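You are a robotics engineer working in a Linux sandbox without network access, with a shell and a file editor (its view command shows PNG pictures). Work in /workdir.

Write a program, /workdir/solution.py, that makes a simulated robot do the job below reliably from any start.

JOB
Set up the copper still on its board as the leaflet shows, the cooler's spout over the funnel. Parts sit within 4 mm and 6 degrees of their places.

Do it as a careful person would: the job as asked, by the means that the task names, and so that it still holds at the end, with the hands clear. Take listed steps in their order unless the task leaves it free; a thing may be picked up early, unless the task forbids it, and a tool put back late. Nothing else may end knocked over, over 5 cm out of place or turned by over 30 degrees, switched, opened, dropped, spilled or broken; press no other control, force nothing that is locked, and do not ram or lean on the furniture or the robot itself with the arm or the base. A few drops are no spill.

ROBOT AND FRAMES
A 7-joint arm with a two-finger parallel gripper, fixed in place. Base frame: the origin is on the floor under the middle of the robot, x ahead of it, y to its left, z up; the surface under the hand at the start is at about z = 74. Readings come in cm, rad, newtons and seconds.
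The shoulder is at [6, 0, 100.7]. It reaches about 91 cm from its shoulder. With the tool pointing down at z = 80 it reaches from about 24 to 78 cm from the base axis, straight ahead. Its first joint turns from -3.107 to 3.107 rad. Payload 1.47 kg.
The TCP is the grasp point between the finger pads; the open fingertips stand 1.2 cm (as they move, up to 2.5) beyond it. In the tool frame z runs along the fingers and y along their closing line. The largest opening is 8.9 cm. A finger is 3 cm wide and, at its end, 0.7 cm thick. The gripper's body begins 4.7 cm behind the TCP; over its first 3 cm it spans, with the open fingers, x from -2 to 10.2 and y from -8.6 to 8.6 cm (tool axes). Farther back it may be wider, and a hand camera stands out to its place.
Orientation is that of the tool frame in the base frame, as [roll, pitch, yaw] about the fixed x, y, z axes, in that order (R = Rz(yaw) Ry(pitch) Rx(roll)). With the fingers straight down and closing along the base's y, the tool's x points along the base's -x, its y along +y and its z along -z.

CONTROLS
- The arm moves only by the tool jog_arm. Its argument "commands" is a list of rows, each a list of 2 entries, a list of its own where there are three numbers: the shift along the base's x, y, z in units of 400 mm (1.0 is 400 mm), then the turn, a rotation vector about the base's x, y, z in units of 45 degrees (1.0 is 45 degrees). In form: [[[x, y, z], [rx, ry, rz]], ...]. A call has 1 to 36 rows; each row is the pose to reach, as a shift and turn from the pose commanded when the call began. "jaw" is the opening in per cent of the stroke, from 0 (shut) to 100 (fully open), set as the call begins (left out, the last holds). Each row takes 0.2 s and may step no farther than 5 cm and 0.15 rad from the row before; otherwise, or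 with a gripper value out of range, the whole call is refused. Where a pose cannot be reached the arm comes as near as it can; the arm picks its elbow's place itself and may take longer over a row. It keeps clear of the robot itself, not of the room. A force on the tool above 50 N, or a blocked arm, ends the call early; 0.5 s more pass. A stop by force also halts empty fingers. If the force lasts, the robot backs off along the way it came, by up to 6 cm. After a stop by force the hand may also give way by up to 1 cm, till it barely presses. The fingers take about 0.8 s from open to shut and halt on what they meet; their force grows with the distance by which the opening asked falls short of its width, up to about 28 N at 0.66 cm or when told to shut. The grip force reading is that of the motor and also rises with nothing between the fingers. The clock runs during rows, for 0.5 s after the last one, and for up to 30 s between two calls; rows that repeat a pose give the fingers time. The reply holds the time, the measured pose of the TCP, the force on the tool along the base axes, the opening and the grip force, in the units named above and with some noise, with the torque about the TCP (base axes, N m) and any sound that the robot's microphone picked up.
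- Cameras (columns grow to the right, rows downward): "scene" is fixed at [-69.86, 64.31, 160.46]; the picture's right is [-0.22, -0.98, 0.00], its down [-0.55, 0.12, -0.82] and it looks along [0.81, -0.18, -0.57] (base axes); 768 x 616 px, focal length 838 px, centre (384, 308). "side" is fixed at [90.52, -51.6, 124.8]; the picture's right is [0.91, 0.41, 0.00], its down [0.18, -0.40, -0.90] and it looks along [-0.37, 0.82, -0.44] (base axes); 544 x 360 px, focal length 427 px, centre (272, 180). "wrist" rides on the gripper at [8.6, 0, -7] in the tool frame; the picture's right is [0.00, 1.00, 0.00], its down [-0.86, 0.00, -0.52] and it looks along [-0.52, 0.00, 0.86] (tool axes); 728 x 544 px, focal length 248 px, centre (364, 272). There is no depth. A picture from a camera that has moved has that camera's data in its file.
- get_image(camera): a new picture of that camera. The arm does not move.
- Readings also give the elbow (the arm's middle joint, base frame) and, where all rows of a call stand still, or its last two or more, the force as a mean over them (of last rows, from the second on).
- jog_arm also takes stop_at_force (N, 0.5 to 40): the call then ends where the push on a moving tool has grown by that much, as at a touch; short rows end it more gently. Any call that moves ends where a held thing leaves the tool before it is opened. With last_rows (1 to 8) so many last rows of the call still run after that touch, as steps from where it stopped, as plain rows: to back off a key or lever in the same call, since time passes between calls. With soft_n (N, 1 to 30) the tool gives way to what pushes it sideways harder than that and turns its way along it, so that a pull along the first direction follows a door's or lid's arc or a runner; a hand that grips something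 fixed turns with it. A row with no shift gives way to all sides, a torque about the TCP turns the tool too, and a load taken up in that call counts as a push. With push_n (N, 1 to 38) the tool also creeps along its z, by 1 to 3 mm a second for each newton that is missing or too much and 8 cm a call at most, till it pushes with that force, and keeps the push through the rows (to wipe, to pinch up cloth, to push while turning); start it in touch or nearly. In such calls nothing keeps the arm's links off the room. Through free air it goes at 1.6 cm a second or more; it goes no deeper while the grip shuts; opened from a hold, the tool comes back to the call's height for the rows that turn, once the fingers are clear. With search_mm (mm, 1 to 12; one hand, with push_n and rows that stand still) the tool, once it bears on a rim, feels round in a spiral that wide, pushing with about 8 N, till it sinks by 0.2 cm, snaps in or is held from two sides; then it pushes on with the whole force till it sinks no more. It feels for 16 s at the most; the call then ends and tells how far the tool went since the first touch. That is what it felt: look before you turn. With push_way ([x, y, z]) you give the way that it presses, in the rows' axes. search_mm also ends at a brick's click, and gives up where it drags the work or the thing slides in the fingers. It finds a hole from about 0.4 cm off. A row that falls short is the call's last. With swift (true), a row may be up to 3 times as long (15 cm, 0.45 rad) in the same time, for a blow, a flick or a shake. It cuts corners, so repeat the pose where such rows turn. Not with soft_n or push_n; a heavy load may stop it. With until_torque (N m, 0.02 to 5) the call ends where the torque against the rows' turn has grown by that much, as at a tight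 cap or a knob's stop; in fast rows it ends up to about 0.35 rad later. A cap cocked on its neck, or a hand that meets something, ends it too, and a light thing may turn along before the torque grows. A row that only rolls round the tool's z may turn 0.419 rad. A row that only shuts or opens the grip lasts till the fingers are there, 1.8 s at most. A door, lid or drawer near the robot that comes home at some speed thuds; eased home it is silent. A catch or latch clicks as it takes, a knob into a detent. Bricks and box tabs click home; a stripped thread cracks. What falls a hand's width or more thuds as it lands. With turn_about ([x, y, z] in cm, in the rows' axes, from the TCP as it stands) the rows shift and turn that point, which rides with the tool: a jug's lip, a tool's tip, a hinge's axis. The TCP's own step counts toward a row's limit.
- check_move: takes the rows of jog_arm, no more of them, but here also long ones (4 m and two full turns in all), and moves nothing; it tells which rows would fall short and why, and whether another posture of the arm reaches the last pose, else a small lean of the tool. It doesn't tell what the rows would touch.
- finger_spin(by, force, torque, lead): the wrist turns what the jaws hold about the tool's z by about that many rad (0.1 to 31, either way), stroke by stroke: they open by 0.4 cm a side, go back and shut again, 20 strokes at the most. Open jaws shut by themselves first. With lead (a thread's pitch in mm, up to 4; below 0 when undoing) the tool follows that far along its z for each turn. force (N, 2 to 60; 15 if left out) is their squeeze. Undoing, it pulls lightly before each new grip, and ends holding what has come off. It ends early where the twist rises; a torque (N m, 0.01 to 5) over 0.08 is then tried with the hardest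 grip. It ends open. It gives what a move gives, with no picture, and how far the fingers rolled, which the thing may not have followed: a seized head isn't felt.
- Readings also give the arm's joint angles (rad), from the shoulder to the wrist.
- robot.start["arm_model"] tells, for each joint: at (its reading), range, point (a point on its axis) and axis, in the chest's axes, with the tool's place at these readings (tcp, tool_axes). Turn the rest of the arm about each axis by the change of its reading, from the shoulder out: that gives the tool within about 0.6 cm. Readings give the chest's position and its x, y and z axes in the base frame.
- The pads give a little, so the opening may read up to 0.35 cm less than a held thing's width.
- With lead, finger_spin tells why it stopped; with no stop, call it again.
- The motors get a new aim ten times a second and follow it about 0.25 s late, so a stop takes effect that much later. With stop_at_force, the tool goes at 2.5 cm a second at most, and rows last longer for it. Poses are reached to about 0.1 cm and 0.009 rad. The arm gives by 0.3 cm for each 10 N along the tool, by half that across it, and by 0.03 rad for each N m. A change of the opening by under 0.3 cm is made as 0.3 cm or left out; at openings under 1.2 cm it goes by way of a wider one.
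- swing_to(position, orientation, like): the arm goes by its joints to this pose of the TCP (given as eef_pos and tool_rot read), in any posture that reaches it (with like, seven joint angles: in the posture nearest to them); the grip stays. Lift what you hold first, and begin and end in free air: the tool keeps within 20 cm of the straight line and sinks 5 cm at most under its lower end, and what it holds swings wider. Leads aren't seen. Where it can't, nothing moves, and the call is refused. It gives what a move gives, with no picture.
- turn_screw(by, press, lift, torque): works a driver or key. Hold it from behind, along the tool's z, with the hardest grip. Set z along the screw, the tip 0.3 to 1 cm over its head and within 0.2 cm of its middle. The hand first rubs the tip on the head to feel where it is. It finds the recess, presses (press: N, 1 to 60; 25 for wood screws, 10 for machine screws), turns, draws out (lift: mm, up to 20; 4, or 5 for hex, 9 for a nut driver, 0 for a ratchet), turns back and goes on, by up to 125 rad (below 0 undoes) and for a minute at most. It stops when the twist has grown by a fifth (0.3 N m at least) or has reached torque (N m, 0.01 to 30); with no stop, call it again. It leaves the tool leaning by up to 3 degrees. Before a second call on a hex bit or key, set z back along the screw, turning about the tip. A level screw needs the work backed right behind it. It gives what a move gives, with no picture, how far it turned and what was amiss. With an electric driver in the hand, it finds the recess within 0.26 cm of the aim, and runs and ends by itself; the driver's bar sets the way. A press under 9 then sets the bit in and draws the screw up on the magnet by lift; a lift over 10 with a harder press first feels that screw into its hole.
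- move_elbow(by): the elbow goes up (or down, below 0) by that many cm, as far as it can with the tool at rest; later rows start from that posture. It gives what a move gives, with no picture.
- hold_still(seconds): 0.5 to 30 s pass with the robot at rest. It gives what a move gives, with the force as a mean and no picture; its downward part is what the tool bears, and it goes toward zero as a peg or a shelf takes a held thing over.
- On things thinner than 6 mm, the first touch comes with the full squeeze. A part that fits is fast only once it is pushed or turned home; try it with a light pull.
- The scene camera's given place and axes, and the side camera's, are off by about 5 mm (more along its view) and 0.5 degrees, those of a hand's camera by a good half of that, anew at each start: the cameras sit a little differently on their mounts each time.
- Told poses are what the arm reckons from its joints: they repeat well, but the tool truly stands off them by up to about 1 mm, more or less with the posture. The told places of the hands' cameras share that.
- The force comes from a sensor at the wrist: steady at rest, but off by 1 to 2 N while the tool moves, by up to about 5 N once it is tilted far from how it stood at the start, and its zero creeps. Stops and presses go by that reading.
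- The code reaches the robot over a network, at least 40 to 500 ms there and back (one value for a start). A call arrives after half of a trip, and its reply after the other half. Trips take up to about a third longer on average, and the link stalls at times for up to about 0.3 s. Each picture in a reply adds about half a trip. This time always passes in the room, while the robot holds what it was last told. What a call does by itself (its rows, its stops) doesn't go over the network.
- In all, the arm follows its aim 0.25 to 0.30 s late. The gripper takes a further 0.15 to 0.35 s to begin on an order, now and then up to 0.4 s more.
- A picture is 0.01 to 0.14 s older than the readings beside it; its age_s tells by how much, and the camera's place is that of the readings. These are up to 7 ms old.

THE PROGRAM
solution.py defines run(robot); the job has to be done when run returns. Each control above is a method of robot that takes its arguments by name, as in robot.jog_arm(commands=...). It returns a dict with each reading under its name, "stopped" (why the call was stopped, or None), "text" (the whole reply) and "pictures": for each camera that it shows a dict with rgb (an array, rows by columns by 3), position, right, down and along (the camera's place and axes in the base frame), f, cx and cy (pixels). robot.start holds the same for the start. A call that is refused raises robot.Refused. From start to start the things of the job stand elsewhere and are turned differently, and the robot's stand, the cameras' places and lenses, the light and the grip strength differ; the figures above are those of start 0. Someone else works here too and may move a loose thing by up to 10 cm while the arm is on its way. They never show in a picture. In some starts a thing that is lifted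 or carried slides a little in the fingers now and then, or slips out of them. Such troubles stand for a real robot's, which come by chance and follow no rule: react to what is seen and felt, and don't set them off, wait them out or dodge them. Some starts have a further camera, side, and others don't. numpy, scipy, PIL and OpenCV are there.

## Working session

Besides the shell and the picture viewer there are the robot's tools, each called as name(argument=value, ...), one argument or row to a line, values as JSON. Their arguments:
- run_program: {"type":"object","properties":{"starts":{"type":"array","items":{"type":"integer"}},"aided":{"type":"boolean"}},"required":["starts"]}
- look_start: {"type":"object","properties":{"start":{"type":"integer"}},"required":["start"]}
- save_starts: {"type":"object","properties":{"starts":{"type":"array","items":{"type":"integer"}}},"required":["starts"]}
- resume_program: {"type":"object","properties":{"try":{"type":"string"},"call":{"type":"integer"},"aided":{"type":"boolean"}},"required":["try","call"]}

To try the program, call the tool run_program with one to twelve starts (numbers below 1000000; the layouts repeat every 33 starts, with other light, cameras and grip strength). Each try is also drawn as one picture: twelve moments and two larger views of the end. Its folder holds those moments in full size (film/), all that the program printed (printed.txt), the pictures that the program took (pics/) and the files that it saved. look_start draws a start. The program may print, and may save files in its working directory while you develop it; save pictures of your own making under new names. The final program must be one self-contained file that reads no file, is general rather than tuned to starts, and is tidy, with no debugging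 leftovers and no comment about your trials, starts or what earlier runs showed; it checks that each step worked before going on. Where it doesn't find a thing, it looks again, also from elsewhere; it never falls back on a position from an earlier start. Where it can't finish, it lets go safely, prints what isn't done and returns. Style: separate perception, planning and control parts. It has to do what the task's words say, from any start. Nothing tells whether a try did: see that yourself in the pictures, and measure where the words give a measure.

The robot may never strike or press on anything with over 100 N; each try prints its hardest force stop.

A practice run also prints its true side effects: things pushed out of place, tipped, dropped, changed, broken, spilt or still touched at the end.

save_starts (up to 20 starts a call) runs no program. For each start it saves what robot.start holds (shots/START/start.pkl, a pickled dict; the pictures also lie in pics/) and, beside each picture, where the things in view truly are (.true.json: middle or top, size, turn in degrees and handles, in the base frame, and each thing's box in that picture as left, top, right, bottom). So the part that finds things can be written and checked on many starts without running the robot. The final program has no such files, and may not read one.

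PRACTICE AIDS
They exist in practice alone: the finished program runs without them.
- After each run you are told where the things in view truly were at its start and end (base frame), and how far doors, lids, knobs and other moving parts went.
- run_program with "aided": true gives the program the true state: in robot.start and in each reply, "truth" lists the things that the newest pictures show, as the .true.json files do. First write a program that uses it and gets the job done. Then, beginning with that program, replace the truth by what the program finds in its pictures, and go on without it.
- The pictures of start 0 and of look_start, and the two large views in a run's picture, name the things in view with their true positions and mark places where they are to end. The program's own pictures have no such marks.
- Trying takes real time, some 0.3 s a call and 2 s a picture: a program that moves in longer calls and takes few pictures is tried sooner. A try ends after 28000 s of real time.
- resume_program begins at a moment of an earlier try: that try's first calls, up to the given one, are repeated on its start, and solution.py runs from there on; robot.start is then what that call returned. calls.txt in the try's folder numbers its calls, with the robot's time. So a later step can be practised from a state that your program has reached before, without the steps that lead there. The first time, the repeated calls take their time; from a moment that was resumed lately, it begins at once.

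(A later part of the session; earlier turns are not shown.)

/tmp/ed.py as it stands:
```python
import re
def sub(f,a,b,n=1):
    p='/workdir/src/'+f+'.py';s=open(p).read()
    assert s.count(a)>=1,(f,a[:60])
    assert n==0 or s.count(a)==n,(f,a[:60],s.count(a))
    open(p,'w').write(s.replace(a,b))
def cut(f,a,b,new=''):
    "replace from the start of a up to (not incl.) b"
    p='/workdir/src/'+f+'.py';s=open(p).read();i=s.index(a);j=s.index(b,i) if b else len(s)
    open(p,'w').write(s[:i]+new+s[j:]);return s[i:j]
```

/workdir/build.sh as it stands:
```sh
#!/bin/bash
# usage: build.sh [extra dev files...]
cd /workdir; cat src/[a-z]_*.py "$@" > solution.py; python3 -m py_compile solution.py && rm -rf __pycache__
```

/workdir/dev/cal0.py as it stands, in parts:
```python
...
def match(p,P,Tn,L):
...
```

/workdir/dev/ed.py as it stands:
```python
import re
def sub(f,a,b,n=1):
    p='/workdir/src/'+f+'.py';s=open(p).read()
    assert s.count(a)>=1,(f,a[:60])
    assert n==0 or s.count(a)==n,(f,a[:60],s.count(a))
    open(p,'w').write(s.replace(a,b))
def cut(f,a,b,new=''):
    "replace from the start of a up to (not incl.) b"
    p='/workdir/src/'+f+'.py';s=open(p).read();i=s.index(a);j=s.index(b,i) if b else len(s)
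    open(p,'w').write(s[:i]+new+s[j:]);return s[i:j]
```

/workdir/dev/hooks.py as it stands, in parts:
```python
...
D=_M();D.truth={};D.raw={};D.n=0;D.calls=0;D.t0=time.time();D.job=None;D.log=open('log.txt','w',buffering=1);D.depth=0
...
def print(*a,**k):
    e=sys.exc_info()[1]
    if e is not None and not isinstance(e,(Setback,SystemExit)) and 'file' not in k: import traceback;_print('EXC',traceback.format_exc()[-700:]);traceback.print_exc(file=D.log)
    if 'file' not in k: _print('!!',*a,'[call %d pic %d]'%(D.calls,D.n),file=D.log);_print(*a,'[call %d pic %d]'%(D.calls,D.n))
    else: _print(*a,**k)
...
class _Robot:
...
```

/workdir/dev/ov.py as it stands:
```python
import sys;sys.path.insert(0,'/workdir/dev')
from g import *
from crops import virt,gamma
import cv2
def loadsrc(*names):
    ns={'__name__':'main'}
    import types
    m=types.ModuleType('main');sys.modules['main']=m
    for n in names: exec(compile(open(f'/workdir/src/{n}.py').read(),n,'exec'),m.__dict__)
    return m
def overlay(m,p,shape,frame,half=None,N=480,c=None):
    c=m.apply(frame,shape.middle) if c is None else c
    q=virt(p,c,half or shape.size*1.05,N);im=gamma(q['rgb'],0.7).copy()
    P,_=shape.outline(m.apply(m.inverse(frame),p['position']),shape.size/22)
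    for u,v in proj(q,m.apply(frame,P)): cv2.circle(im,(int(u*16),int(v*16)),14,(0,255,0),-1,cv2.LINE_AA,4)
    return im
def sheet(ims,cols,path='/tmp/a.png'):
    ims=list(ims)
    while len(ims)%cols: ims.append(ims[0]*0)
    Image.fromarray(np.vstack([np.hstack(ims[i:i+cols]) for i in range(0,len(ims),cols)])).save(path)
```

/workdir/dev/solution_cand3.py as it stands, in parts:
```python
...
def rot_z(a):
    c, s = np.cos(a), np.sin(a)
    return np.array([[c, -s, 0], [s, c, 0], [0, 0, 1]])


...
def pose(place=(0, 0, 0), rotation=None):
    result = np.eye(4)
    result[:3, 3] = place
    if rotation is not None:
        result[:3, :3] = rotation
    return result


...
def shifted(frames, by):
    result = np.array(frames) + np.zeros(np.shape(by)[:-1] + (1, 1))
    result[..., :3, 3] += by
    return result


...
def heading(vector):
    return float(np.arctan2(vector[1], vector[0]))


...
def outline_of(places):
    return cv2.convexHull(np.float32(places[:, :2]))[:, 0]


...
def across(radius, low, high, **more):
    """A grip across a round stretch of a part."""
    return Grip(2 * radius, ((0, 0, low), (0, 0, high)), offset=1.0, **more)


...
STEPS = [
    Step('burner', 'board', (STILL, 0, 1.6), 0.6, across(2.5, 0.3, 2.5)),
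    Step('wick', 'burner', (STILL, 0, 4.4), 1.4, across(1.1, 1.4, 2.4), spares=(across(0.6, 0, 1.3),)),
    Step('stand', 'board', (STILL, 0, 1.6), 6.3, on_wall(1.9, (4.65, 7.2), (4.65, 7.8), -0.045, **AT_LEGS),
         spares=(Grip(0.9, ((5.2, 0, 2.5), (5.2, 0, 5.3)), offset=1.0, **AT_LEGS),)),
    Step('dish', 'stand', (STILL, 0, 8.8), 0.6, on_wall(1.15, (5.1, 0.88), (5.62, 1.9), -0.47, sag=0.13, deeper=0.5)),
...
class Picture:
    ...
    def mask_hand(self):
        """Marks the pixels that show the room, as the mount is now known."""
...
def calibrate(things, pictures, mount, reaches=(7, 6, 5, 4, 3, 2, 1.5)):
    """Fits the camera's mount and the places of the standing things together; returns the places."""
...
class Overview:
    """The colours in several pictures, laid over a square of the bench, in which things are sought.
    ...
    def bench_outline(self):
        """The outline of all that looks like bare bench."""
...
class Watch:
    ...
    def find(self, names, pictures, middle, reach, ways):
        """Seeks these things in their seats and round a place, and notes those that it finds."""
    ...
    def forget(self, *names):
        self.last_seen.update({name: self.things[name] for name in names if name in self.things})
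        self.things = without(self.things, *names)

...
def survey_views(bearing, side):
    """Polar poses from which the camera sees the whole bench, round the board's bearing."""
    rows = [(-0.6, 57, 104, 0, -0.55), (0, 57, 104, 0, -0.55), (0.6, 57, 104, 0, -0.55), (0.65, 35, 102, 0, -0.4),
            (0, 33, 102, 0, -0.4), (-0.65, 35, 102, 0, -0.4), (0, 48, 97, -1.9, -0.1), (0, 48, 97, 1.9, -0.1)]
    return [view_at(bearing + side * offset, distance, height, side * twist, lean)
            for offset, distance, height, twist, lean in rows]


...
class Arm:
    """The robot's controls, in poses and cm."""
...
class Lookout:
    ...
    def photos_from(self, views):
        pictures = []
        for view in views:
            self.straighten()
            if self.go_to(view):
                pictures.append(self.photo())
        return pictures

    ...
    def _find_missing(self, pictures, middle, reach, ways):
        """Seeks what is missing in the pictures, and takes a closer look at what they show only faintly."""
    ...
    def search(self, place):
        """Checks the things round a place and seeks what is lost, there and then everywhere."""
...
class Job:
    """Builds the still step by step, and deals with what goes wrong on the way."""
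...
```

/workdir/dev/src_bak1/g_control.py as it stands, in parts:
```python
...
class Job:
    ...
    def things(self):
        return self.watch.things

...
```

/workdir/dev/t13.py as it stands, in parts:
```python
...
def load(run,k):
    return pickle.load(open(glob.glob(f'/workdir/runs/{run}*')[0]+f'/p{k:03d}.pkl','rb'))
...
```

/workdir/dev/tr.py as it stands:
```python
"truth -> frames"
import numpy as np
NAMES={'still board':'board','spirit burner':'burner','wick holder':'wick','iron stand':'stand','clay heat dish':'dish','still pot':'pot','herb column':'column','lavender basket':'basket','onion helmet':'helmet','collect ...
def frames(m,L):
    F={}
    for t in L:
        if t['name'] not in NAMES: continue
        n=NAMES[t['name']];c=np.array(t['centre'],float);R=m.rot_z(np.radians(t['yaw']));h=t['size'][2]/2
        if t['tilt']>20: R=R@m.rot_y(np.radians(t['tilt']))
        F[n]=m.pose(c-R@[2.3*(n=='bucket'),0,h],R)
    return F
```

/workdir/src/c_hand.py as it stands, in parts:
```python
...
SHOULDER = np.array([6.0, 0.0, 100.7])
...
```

View /tmp/a.png

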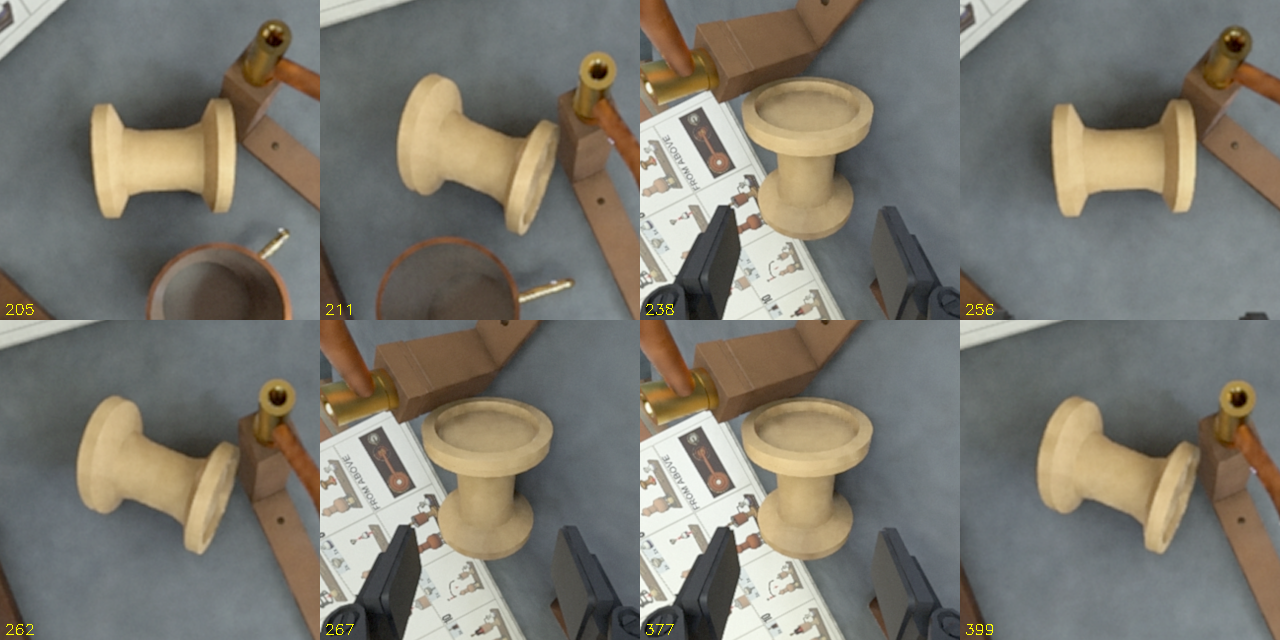

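```bash
cd /workdir && cat dev/extra.py; sed -n 1,80p src/c_hand.py; cat > dev/res1049.py <<'E'
MOST_SETBACKS=globals().get('SETBACKS',1)
def run(robot):
    import glob
    R='/workdir/runs/041_start1049/pics/'
    import json
    def raw(k):
        j=json.load(open(R+k+'.json'));j['rgb']=cv2.imread(R+k+'.png')[...,::-1].copy();return j
    a=Arm(robot);first=robot.get_image(camera='wrist')
    robot.start['pictures']={'wrist':first['pictures']['wrist'],'scene':raw('000_scene')}
    D.job=j=Job(_Robot(robot));w=j.watch
    done={s.part for s in STEPS[:10]};w.brought=set(done);w.placed=set(done)
    if os.path.exists('/tmp/st1049.pkl'):
        w.things,w.bench,w.field,w.mount.error,w.mount.nominal=pickle.load(open('/tmp/st1049.pkl','rb'));w.certainty=dict.fromkeys(w.things,1.0)
    else:
        P=lambda x,y,z,t:pose([x,y,z],rot_z(np.radians(t)))
        b=P(58.4,-28.0,74,-92.8)
        w.things={'board':b,**{s.part:b@pose(s.place) for s in STEPS[:10]},'bucket':shifted(P(40.3,2.1,74,2),[-2.3,-.08,0]),'coil':P(34.3,-57.1,74,0),'thermometer':P(36.9,-25.3,74,0),'pipe':P(47.2,-71,74.4,180),'cradle':P(47.2,-71,74.4,180)}
        w.certainty=dict.fromkeys(w.things,1.0)
        j.lookout.bearing=heading(b[:3,3]-SHOULDER)
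        w.things['leaflet']=P(95,-30,74,-90)
        pics=j.lookout.photos_from(survey_views(j.lookout.bearing,1));w.forget('leaflet')
        w.field=Overview(pics,j.lookout.middle,75,1.0).bench_outline()
        w.things=calibrate(w.things,pics,w.mount)
        for p in pics:p.mask_hand()
        w.find(['cradle','pipe'],pics,j.lookout.middle,66,2)
        j.lookout._find_missing(pics,j.lookout.middle,66,2)
        w.bench=outline_of(np.vstack([f[:3,3] for f in w.things.values()]+[[48.7,-59.5,74],[61.4,6.4,74],[38.9,20.4,74],[66,-62.6,74]]))
        pickle.dump((w.things,w.bench,w.field,w.mount.error,w.mount.nominal),open('st1049.pkl','wb'))
    print({k:v[:3,3].round(1).tolist() for k,v in w.things.items() if k not in done})
    j.unchecked=[];j.lookout.bearing=heading(w.things['board'][:3,3]-SHOULDER)
    f=j._next_step;j._next_step=lambda:(lambda s:s if s and s.part=='pedestal' else None)(f());j._inspect=lambda:None
    j.run();print('real %ds'%(time.time()-D.t0))
E
./build.sh dev/hooks.py dev/res1049.py
```

```text
# STOP_AFTER / DROPS (start-independent list of (part, height)) test hooks
_ns=Job._next_step
if 'STOP_AFTER' in globals():
    Job._next_step=lambda j:(lambda s:s if s and STEPS.index(s)<=STEPS.index(STEP_OF[STOP_AFTER]) else None)(_ns(j));Job._inspect=lambda j:None
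if 'DROPS' in globals():
    _dl=Mover._deliver;_rng=np.random.default_rng();_todo=None
    def _dl2(s):
        global _todo
        if _todo is None: _todo=dict(x.split(':') for x in DROPS[int(os.getcwd().split('start')[-1])%len(DROPS)].split())
        tr=s.transfer;n=tr.step.part
        if n in _todo and tr.step.spot is None:
            mode=_todo.pop(n);a=s.arm
            way=plan_route(s.others,a.tool,shifted(tr.place,tr.step.rise*UP),a.joints,a.opening,load_points(n,tr.grasp))
            T=[leg.at(x) for leg in way[0] for x in eased(leg.count(3.2,.11))]
            k=len(T) if mode=='seat' else min(int(_rng.integers(4,10 if mode=='early' else max(5,len(T)-3))),len(T)-3)
            if mode=='seat': a.jog(T);a.set_opening(min(a.opening+1.2,8.8))
            else: a.jog(T[:k-2]);a.jog(T[k-2:k+2],min(a.opening+1.2,8.8))
            a.set_opening(0);a.reading=dict(a.reading)
            print('DROP',n,mode,'from',(T[min(k,len(T)-1)]@inverse(tr.grasp))[:3,3]);raise Setback('test drop '+n)
        _dl(s)
    Mover._deliver=_dl2
if 'QUICK' in globals():
    _pl=Job._plan
    def _pl2(j,planner,step):
        t=time.time();r=_pl(j,planner,step)
        if time.time()-t>15: _p('  planned %ds'%(time.time()-t))
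        if r is None and planner is plan_next:
            j.fails=getattr(j,'fails',0)+1
            if j.fails>=QUICK or time.time()-t>60: print('NO PLAN',step.part,j.watch.things[step.part][:3,3],np.degrees(lean_of(j.watch.things[step.part])));j.lookout.photo();raise SystemExit
        return r
    Job._plan=_pl2
    _jr=Job.run
    def _jr2(j):
        try: _jr(j)
        except SystemExit: pass
    Job.run=_jr2
if 'TOPPLE' in globals():
    _dl3=Mover._deliver;_done=[]
    def _dl4(s):
        tr=s.transfer;a=s.arm;w=s.watch
        if tr.step.part=='pipe' and not _done:
            _done.append(1);seat=seat_of(tr.step,w.things);side=TOPPLE[0];rng=np.random.default_rng()
            for spot in [pose([*TOPPLE[1:3],74])]:
                for yaw in np.radians(TOPPLE[3]+np.array([0,10,-10,180])):
                    g=spot@pose([0,0,.5])@pose(rotation=rot_z(yaw))@laid('pipe',rot_x(side*.35)@rot_y(-.29));T=shifted(g@tr.grasp,4*UP)
                    way=plan_route(s.others,a.tool,T,a.joints,a.opening,load_points('pipe',tr.grasp)) if abs(to_polar(T)[3])<2.5 else None
                    if way:
                        a.glide(way[0],3.2,.11);a.move_to(g@tr.grasp);a.set_opening(5);a.move_to(backed_off(a.tool,7));a.set_opening(0);raise Setback('test topple')
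        _dl3(s)
    Mover._deliver=_dl4


# ======================================================================================
# The robot
# ======================================================================================

FULL_OPENING = 8.88
PAD_HALF_WIDTH = 1.5
PAD_LENGTH = 3.6
LINK_LENGTH = 5.5
LINK_PIVOT = np.array([3.5, -9.1])
DOWN = np.diag([1.0, -1.0, -1.0])

SHOULDER = np.array([6.0, 0.0, 100.7])
LINKS = np.array([[0, 0, 0], [0, 0, 0], [0, 0, 29.3], [5.25, 0, 0], [-7.75, 0, 34.25], [0, 0, 0], [-7.6, 0, 9.7]])
FLANGE_TO_TCP = 15.0
JOINT_LOW = np.array([-2.95, -1.9, -2.9, 0.56, -2.9, -1.55, -2.95])
JOINT_HIGH = np.array([2.95, 1.95, 2.9, 3.1, 2.9, 3.0, 2.95])
MOST_TWIST = np.array([1.4, 2.0])
MAST = np.array([-10.0, 17.0])
MAST_RADIUS = 2.3


def link_angle(opening):
    """How far from the tool's z the links stand on which the fingers swing."""
    return float(np.arcsin((opening / 2 - 0.9) / LINK_LENGTH))


def fingertip(opening):
    """How far beyond the TCP the fingers end."""
    return LINK_LENGTH * np.cos(link_angle(opening)) - 3.0


def prism(half_width, outline):
    """The corners of a plate whose outline is given in the tool's y and z."""
    return np.array([(x, y, z) for x in (-half_width, half_width) for y, z in outline])


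def finger_outlines(opening):
    """One finger and its links, as seen along the tool's x."""
    y, z, angle = opening / 2, fingertip(opening), link_angle(opening)
    knuckle = [LINK_PIVOT + radius * np.array([np.sin(angle + bulge), np.cos(angle + bulge)])
               for radius, bulge in ((5.6, 0.465), (4.4, 0.65))]
    return ([(y, z), (y + 0.7, z), (y + 1.25, z - PAD_LENGTH), (y, z - PAD_LENGTH)],
            [(y - 0.1, z - PAD_LENGTH), (y + 1.7, z - 3.7), *knuckle, (4.2, -9.5), (1.0, -7.0),
             (max(y - 1.2, 0), z - 4.8)])


def finger_solids(opening):
    """Both fingers and their links, each solid as a set of corners."""
    return [prism(PAD_HALF_WIDTH, outline) * [1, side, 1] for side in (-1, 1) for outline in finger_outlines(opening)]


def on_both_sides(outline, spacing, xs):
    points = [(x, y, z) for x in xs for y, z in along_outline(outline, spacing)]
    return np.vstack([points, np.multiply(points, [1, -1, 1])])


def pad_points(opening):
    """Points on the surface of the fingers' ends, in the tool frame."""
    return on_both_sides(finger_outlines(opening)[0], 0.95, (-1.5, -0.5, 0.5, 1.5))


def link_points(opening):
    return on_both_sides(finger_outlines(opening)[1], 1.6, (-1.5, 0, 1.5))


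def finger_points(opening):
    return np.vstack([pad_points(opening), link_points(opening)])


def box_points(low, high, spacing=1.6):
    points = grid(*[np.linspace(a, b, int(np.ceil((b - a) / spacing)) + 1) for a, b in zip(low, high)])
    return points[(np.isclose(points, low) | np.isclose(points, high)).any(1)]


BODY_POINTS = np.vstack([
    box_points((-2.6, -5.1, -10), (2.6, 5.1, -4.7), 1.8), box_points((-5.7, -2, -12), (-3, 2, -8), 2.0),
    box_points((7.5, -1.5, -10), (10.9, 1.5, -5.8), 1.7), box_points((4, -1.5, -13), (8, 1.5, -10), 3.0)])
```

resume_program(
  try="041_start1049",
  call=200,
  aided=true,
)

```text
start 1049: the program ran to its end; ended at 665 s after 46 calls; force stops 0; side effects: none; picture: runs/042_start1049/film.png
truly, at the start (base frame, cm): still board middle [58.4, -28.0, 75.1], turned -93.0 degrees; spirit burner middle [44.4, 1.4, 76.1], turned 3.0 degrees; wick holder middle [29.8, -18.2, 75.8], turned 27.0 degrees; iron stand middle [61.4, 6.4, 77.9], turned 37.0 degrees; clay heat dish middle [38.9, 20.4, 75.0], turned -175.0 degrees; still pot middle [37.1, -8.9, 78.2], turned -90.0 degrees; herb column middle [44.1, -24.3, 76.9], turned -173.0 degrees; lavender basket middle [44.9, -36.2, 77.0], turned -95.0 degrees; onion helmet middle [42.8, -45.3, 77.7], turned 80.0 degrees; collecting flask middle [30.5, -44.9, 76.8], turned -9.0 degrees; enamel funnel middle [34.6, -37.9, 75.9], turned -5.0 degrees; cooler pedestal middle [66.0, -62.6, 78.6], turned 0.0 degrees; cooler bucket middle [48.7, -59.5, 78.3], turned -97.0 degrees; cooling coil middle [34.3, -57.1, 79.8], turned 126.0 degrees; swan neck pipe middle [47.2, -71.0, 80.1], turned 180.0 degrees; dial thermometer middle [36.9, -25.3, 75.7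], turned -145.0 degrees
truly, at the end (base frame, cm): still board middle [58.4, -28.0, 75.1], turned -93.0 degrees; spirit burner middle [59.1, -15.6, 77.7], turned -23.0 degrees; wick holder middle [59.1, -15.6, 80.1], turned 8.0 degrees; iron stand middle [59.0, -15.5, 79.5], turned 88.0 degrees; clay heat dish middle [59.0, -15.4, 83.8], turned 62.0 degrees; still pot middle [59.0, -15.5, 88.0], turned -96.0 degrees; herb column middle [59.1, -15.6, 93.9], turned -161.0 degrees; lavender basket middle [59.0, -15.6, 95.6], turned -67.0 degrees; onion helmet middle [59.1, -15.5, 99.3], turned 107.0 degrees; collecting flask middle [57.6, -43.7, 78.4], turned 3.0 degrees; enamel funnel middle [57.6, -43.7, 81.6], turned 24.0 degrees; cooler pedestal middle [58.8, -63.4, 78.0], turned -48.0 degrees; cooler bucket middle [40.3, 2.1, 78.3], turned 2.0 degrees; cooling coil middle [34.3, -57.1, 79.8], turned 126.0 degrees; swan neck pipe middle [47.2, -71.0, 80.1], turned 180.0 degrees; dial thermometer middle [36.9, -25.3, 75.7], turned -145.0 degrees
{'board': [58.4, -28.0, 74.0], 'bucket': [38.0, 2.0, 74.0], 'coil': [34.3, -57.1, 74.0], 'thermometer': [36.8, -25.3, 74.0], 'cradle': [47.3, -70.9, 74.4], 'pipe': [47.3, -71.0, 74.4], 'leaflet': [76.6, -56.2, 74.0], 'rack': [32.7, -24.0, 74.0], 'pedestal': [62.1, -60.3, 78.0]} [call 36 pic 11]
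Setback: the fingers missed the pedestal. [call 44 pic 12]
Stopped: too much went wrong. [call 45 pic 12]
Not done: pedestal, bucket, coil, pipe, thermometer. [call 45 pic 12]
real 690s [call 45 pic 12]
```

```bash
cd /workdir; cp dev/solution_cand3.py solution.py; cp runs/042_start1049/st1049.pkl /tmp/; tail -32 runs/042_start1049/log.txt | cut -c1-230
```

```text
  call 19 swing_to {} -> [ 23.07 -37.23 102.09] F [ 0.  -0.3  0.3] open 3.08 0.1  q [-0.94 -0.43 -0.17  2.37 -0.1   0.95  0.08]
  call 20 swing_to {} -> [ 23.08 -37.3  102.07] F [-0.1 -0.4 -0.1] open 3.08 0.0  q [-1.09 -0.41 -0.04  2.37 -0.03  0.95  0.02]
 [pic 6 call 22 554s]
  call 23 swing_to {} -> [ 48.3  -22.57  97.01] F [-0.1  0.   0. ] open 3.08 0.1  q [-0.64  0.06  0.2   1.96 -0.11  1.16  1.99]
  call 24 swing_to {} -> [ 48.29 -22.58  97.01] F [-0.1 -0.1  0.1] open 3.08 0.1  q [-0.65  0.06  0.2   1.96 -0.11  1.16  2.  ]
 [pic 7 call 27 565s]
  _sight cradle sc 0.71 sup 0.62 n 304   at [ 47.32 -70.91  74.39] 6s
  _sight pipe sc 1.01 sup 0.78 n 250  err [ 0.08 -0.01 -0.04] lean 0.0/0 dyaw -0.0 at [ 47.28 -71.01  74.41] 1s
  _sight leaflet sc 1.15 sup 0.93 n 289   at [ 76.57 -56.17  74.01] 2s
  _sight pedestal sc 0.99 sup 0.84 n 343  err [ 0.02  0.05 -0.01] lean 90.0/90 at [ 62.12 -60.26  77.99] 4s
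  _sight rack sc 1.15 sup 0.97 n 454   at [ 32.67 -23.99  74.  ] 1s
 [pic 8 call 29 613s]
 [pic 9 call 31 616s]
  call 32 swing_to {} -> [ 59.63 -46.74  96.21] F [ 0.3 -0.2 -0.3] open 3.08 0.0  q [-0.29  0.59 -0.46  1.48 -0.15  0.68  0.79]
  call 33 swing_to {} -> [ 59.55 -46.8   96.16] F [ 0.3 -0.4 -0.1] open 3.08 0.1  q [-0.48  0.56 -0.21  1.48 -0.35  0.71  0.9 ]
  call 34 swing_to {} -> [ 59.59 -46.73  96.21] F [ 0.3 -0.3 -0.2] open 3.08 0.0  q [-0.64  0.55 -0.01  1.46 -0.5   0.74  0.98]
 [pic 10 call 36 622s]
  _sight pedestal sc 0.97 sup 0.81 n 727  err [0.01 0.04 0.02] lean 90.3/90 at [ 62.1  -60.25  78.04] 2s
!! {'board': [58.4, -28.0, 74.0], 'bucket': [38.0, 2.0, 74.0], 'coil': [34.3, -57.1, 74.0], 'thermometer': [36.8, -25.3, 74.0], 'cradle': [47.3, -70.9, 74.4], 'pipe': [47.3, -71.0, 74.4], 'leaflet': [76.6, -56.2, 74.0], 'rack': [3
  call 37 swing_to {} -> [ 42.31 -61.2   96.11] F [ 0.2 -0.1 -0.2] open 3.08 0.1  q [-1.34  0.57  0.3   1.48  0.27  0.7  -0.85]
  call 38 swing_to {} -> [ 42.26 -61.18  96.14] F [ 0.4 -0.4 -0.1] open 3.08 0.1  q [-1.16  0.56  0.06  1.46  0.45  0.73 -0.95]
== pedestal call 38 654s tilt 78 [-0.88 80.97 79.48 -1.43  0.79  0.17] [-0.62 61.26 80.64  0.82  0.   -1.36] q3 0.1
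  call 39 jog_arm {'jaw': 74.3} -> [ 52.99 -60.05  84.39] F [ 0.5 -0.6  0. ] open 6.61 0.1  q [-0.96  0.82  0.09  1.45  1.11  0.24  0.37]
 [pic 11 call 40 676s]
  follow pedestal sc 1.10 sup 0.88 n 432 moved [ 0.05 -0.01 -0.04] 0.3deg err [ 0.06  0.03 -0.  ] lean 90.0/90
  call 41 jog_arm {'stop_at_force': 4.0} -> [ 57.43 -62.6   79.29] F [ 0.8 -0.6  0. ] open 6.61 0.0 
  call 42 jog_arm {'jaw': 0.0} -> [ 57.49 -62.6   79.39] F [ 0.9 -0.4  0. ] open 4.93 23.5  q [-0.89  1.09  0.03  1.13  1.03  0.26  0.51]
  call 43 jog_arm {'jaw': 74.3} -> [ 57.49 -62.6   79.38] F [ 0.9 -0.5  0.1] open 6.55 0.0  q [-0.89  1.09  0.03  1.13  1.03  0.26  0.51]
!! Setback: the fingers missed the pedestal. [call 44 pic 12]
!! Stopped: too much went wrong. [call 45 pic 12]
!! Not done: pedestal, bucket, coil, pipe, thermometer. [call 45 pic 12]
!! real 690s [call 45 pic 12]
```

```bash
cd /workdir && python3 - <<'E'
import glob,re,collections,sys
sys.path.insert(0,'dev')
from ov import loadsrc
m=loadsrc('a_head','b_shapes')
T=collections.defaultdict(list)
for f in glob.glob('runs/*/log.txt'):
    part=None
    for l in open(f,errors='ignore'):
        g=re.match(r'== (\w+)',l)
        if g: part=g.group(1);continue
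        if part and "'jaw': 0.0" in l:
            o=re.search(r'open ([\d.]+)',l)
            if o: T[part].append(round(float(o.group(1)),1));part=None
for s in m.STEPS:
    print(s.part,'grip',s.grip.width,'spares',[g.width for g in s.spares],sorted(collections.Counter(T[s.part]).items()))
E
python3 - <<'E'
import sys; sys.path.insert(0,'/workdir/dev')
from ed import sub
sub('b_shapes',"spares=(across(2.1, 3.0, 6.2),)","spares=(across(2.4, 3.0, 6.2),)")
E
./build.sh dev/hooks.py <(echo SETBACKS=4) dev/res1049.py
```

```text
burner grip 5.0 spares [] [(4.8, 14), (4.9, 22), (5.0, 24), (5.1, 1), (5.2, 1)]
wick grip 2.2 spares [1.2] [(0.0, 2), (2.1, 28), (2.2, 41)]
stand grip 1.9 spares [0.9] [(0.0, 1), (1.8, 52), (1.9, 4), (2.0, 2)]
dish grip 1.15 spares [] [(0.0, 2), (1.0, 11), (1.1, 40)]
pot grip 5.9 spares [] [(6.0, 17), (6.1, 31), (6.2, 1)]
column grip 5.8 spares [] [(0.0, 1), (5.7, 17), (5.8, 35)]
basket grip 1.4 spares [4.9] [(0.0, 1), (1.4, 47)]
helmet grip 2.3 spares [7.2] [(0.0, 1), (2.2, 16), (2.3, 32), (7.2, 1)]
flask grip 2.4 spares [5.04] [(0.0, 1), (2.4, 14), (2.5, 29)]
funnel grip 4.4 spares [1.64] [(4.0, 8), (4.1, 3), (4.2, 4), (4.3, 19), (4.4, 9)]
pedestal grip 8.0 spares [4.2] [(4.9, 1), (7.9, 23), (8.0, 19)]
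bucket grip 0.7 spares [8.16] [(0.5, 2), (0.6, 40), (0.7, 1)]
coil grip 2.3 spares [6.0] [(2.2, 17), (2.3, 23), (6.2, 1)]
pipe grip 1.2 spares [1.2, 1.2] [(1.2, 55)]
thermometer grip 3.2 spares [0.76] [(3.1, 17), (3.2, 17)]
```

resume_program(
  try="041_start1049",
  call=200,
  aided=true,
)

```text
start 1049: the program ran to its end; ended at 599 s after 14 calls; force stops 0; side effects: none; picture: runs/043_start1049/film.png
truly, at the start (base frame, cm): still board middle [58.4, -28.0, 75.1], turned -93.0 degrees; spirit burner middle [44.4, 1.4, 76.1], turned 3.0 degrees; wick holder middle [29.8, -18.2, 75.8], turned 27.0 degrees; iron stand middle [61.4, 6.4, 77.9], turned 37.0 degrees; clay heat dish middle [38.9, 20.4, 75.0], turned -175.0 degrees; still pot middle [37.1, -8.9, 78.2], turned -90.0 degrees; herb column middle [44.1, -24.3, 76.9], turned -173.0 degrees; lavender basket middle [44.9, -36.2, 77.0], turned -95.0 degrees; onion helmet middle [42.8, -45.3, 77.7], turned 80.0 degrees; collecting flask middle [30.5, -44.9, 76.8], turned -9.0 degrees; enamel funnel middle [34.6, -37.9, 75.9], turned -5.0 degrees; cooler pedestal middle [66.0, -62.6, 78.6], turned 0.0 degrees; cooler bucket middle [48.7, -59.5, 78.3], turned -97.0 degrees; cooling coil middle [34.3, -57.1, 79.8], turned 126.0 degrees; swan neck pipe middle [47.2, -71.0, 80.1], turned 180.0 degrees; dial thermometer middle [36.9, -25.3, 75.7], turned -145.0 degrees
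truly, at the end (base frame, cm): still board middle [58.4, -28.0, 75.1], turned -93.0 degrees; spirit burner middle [59.1, -15.6, 77.7], turned -23.0 degrees; wick holder middle [59.1, -15.6, 80.1], turned 8.0 degrees; iron stand middle [59.0, -15.5, 79.5], turned 88.0 degrees; clay heat dish middle [59.0, -15.4, 83.8], turned 62.0 degrees; still pot middle [59.0, -15.5, 88.0], turned -96.0 degrees; herb column middle [59.1, -15.6, 93.9], turned -161.0 degrees; onion helmet middle [59.1, -15.5, 99.3], turned 107.0 degrees; collecting flask middle [57.6, -43.7, 78.4], turned 3.0 degrees; enamel funnel middle [57.6, -43.7, 81.6], turned 24.0 degrees; cooler pedestal middle [58.1, -35.0, 80.2], turned 122.0 degrees; cooler bucket middle [40.3, 2.1, 78.3], turned 2.0 degrees; cooling coil middle [34.3, -57.1, 79.8], turned 126.0 degrees; swan neck pipe middle [47.2, -71.0, 80.1], turned 180.0 degrees; dial thermometer middle [36.9, -25.3, 75.7], turned -145.0 degrees
{'board': [58.4, -28.0, 74.0], 'bucket': [38.0, 2.0, 74.0], 'coil': [34.3, -57.1, 74.0], 'thermometer': [36.8, -25.3, 74.0], 'cradle': [47.3, -70.9, 74.4], 'pipe': [47.3, -71.0, 74.4], 'leaflet': [76.6, -56.2, 74.0], 'rack': [32.7, -24.0, 74.0], 'pedestal': [62.1, -60.3, 78.0]} [call 0 pic 0]
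Not done: bucket, coil, pipe, thermometer. [call 13 pic 3]
real 93s [call 13 pic 3]
```

```bash
cd /workdir && ./build.sh && cp solution.py dev/solution_cand4.py && cp -r src dev/src_bak15 && diff dev/solution_cand3.py solution.py; grep -n -i -E 'open\(|pickle|truth|/workdir|/tmp|debug|TODO|trial|start [0-9]' solution.py; awk 'length>120' solution.py | wc -l; sed -n 1,32p solution.py
```

```text
585c585
<     Step('pedestal', 'board', (COOLER, 0, 1.6), 0.6, across(4.0, 8.1, 9.2), spares=(across(2.1, 3.0, 6.2),)),
---
>     Step('pedestal', 'board', (COOLER, 0, 1.6), 0.6, across(4.0, 8.1, 9.2), spares=(across(2.4, 3.0, 6.2),)),
0
"""Sets up the copper still on its board, in the order of the leaflet.

Lengths are in cm and angles in rad. A pose is a 4 x 4 matrix; a part's own frame has its
origin in the middle of its foot and z along its axis. The file has six sections: geometry,
the parts, the robot, perception, planning and control.
"""
from contextlib import suppress
from copy import copy
from dataclasses import dataclass, field, replace
from functools import cached_property
from itertools import islice

import cv2
import numpy as np
from scipy.ndimage import maximum_filter
from scipy.spatial.transform import Rotation

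# ======================================================================================
# Geometry
# ======================================================================================

UP = np.array([0.0, 0.0, 1.0])
BENCH = 74.0


def rot_x(a):
    c, s = np.cos(a), np.sin(a)
    return np.array([[1, 0, 0], [0, c, -s], [0, s, c]])


def rot_y(a):
    c, s = np.cos(a), np.sin(a)
```

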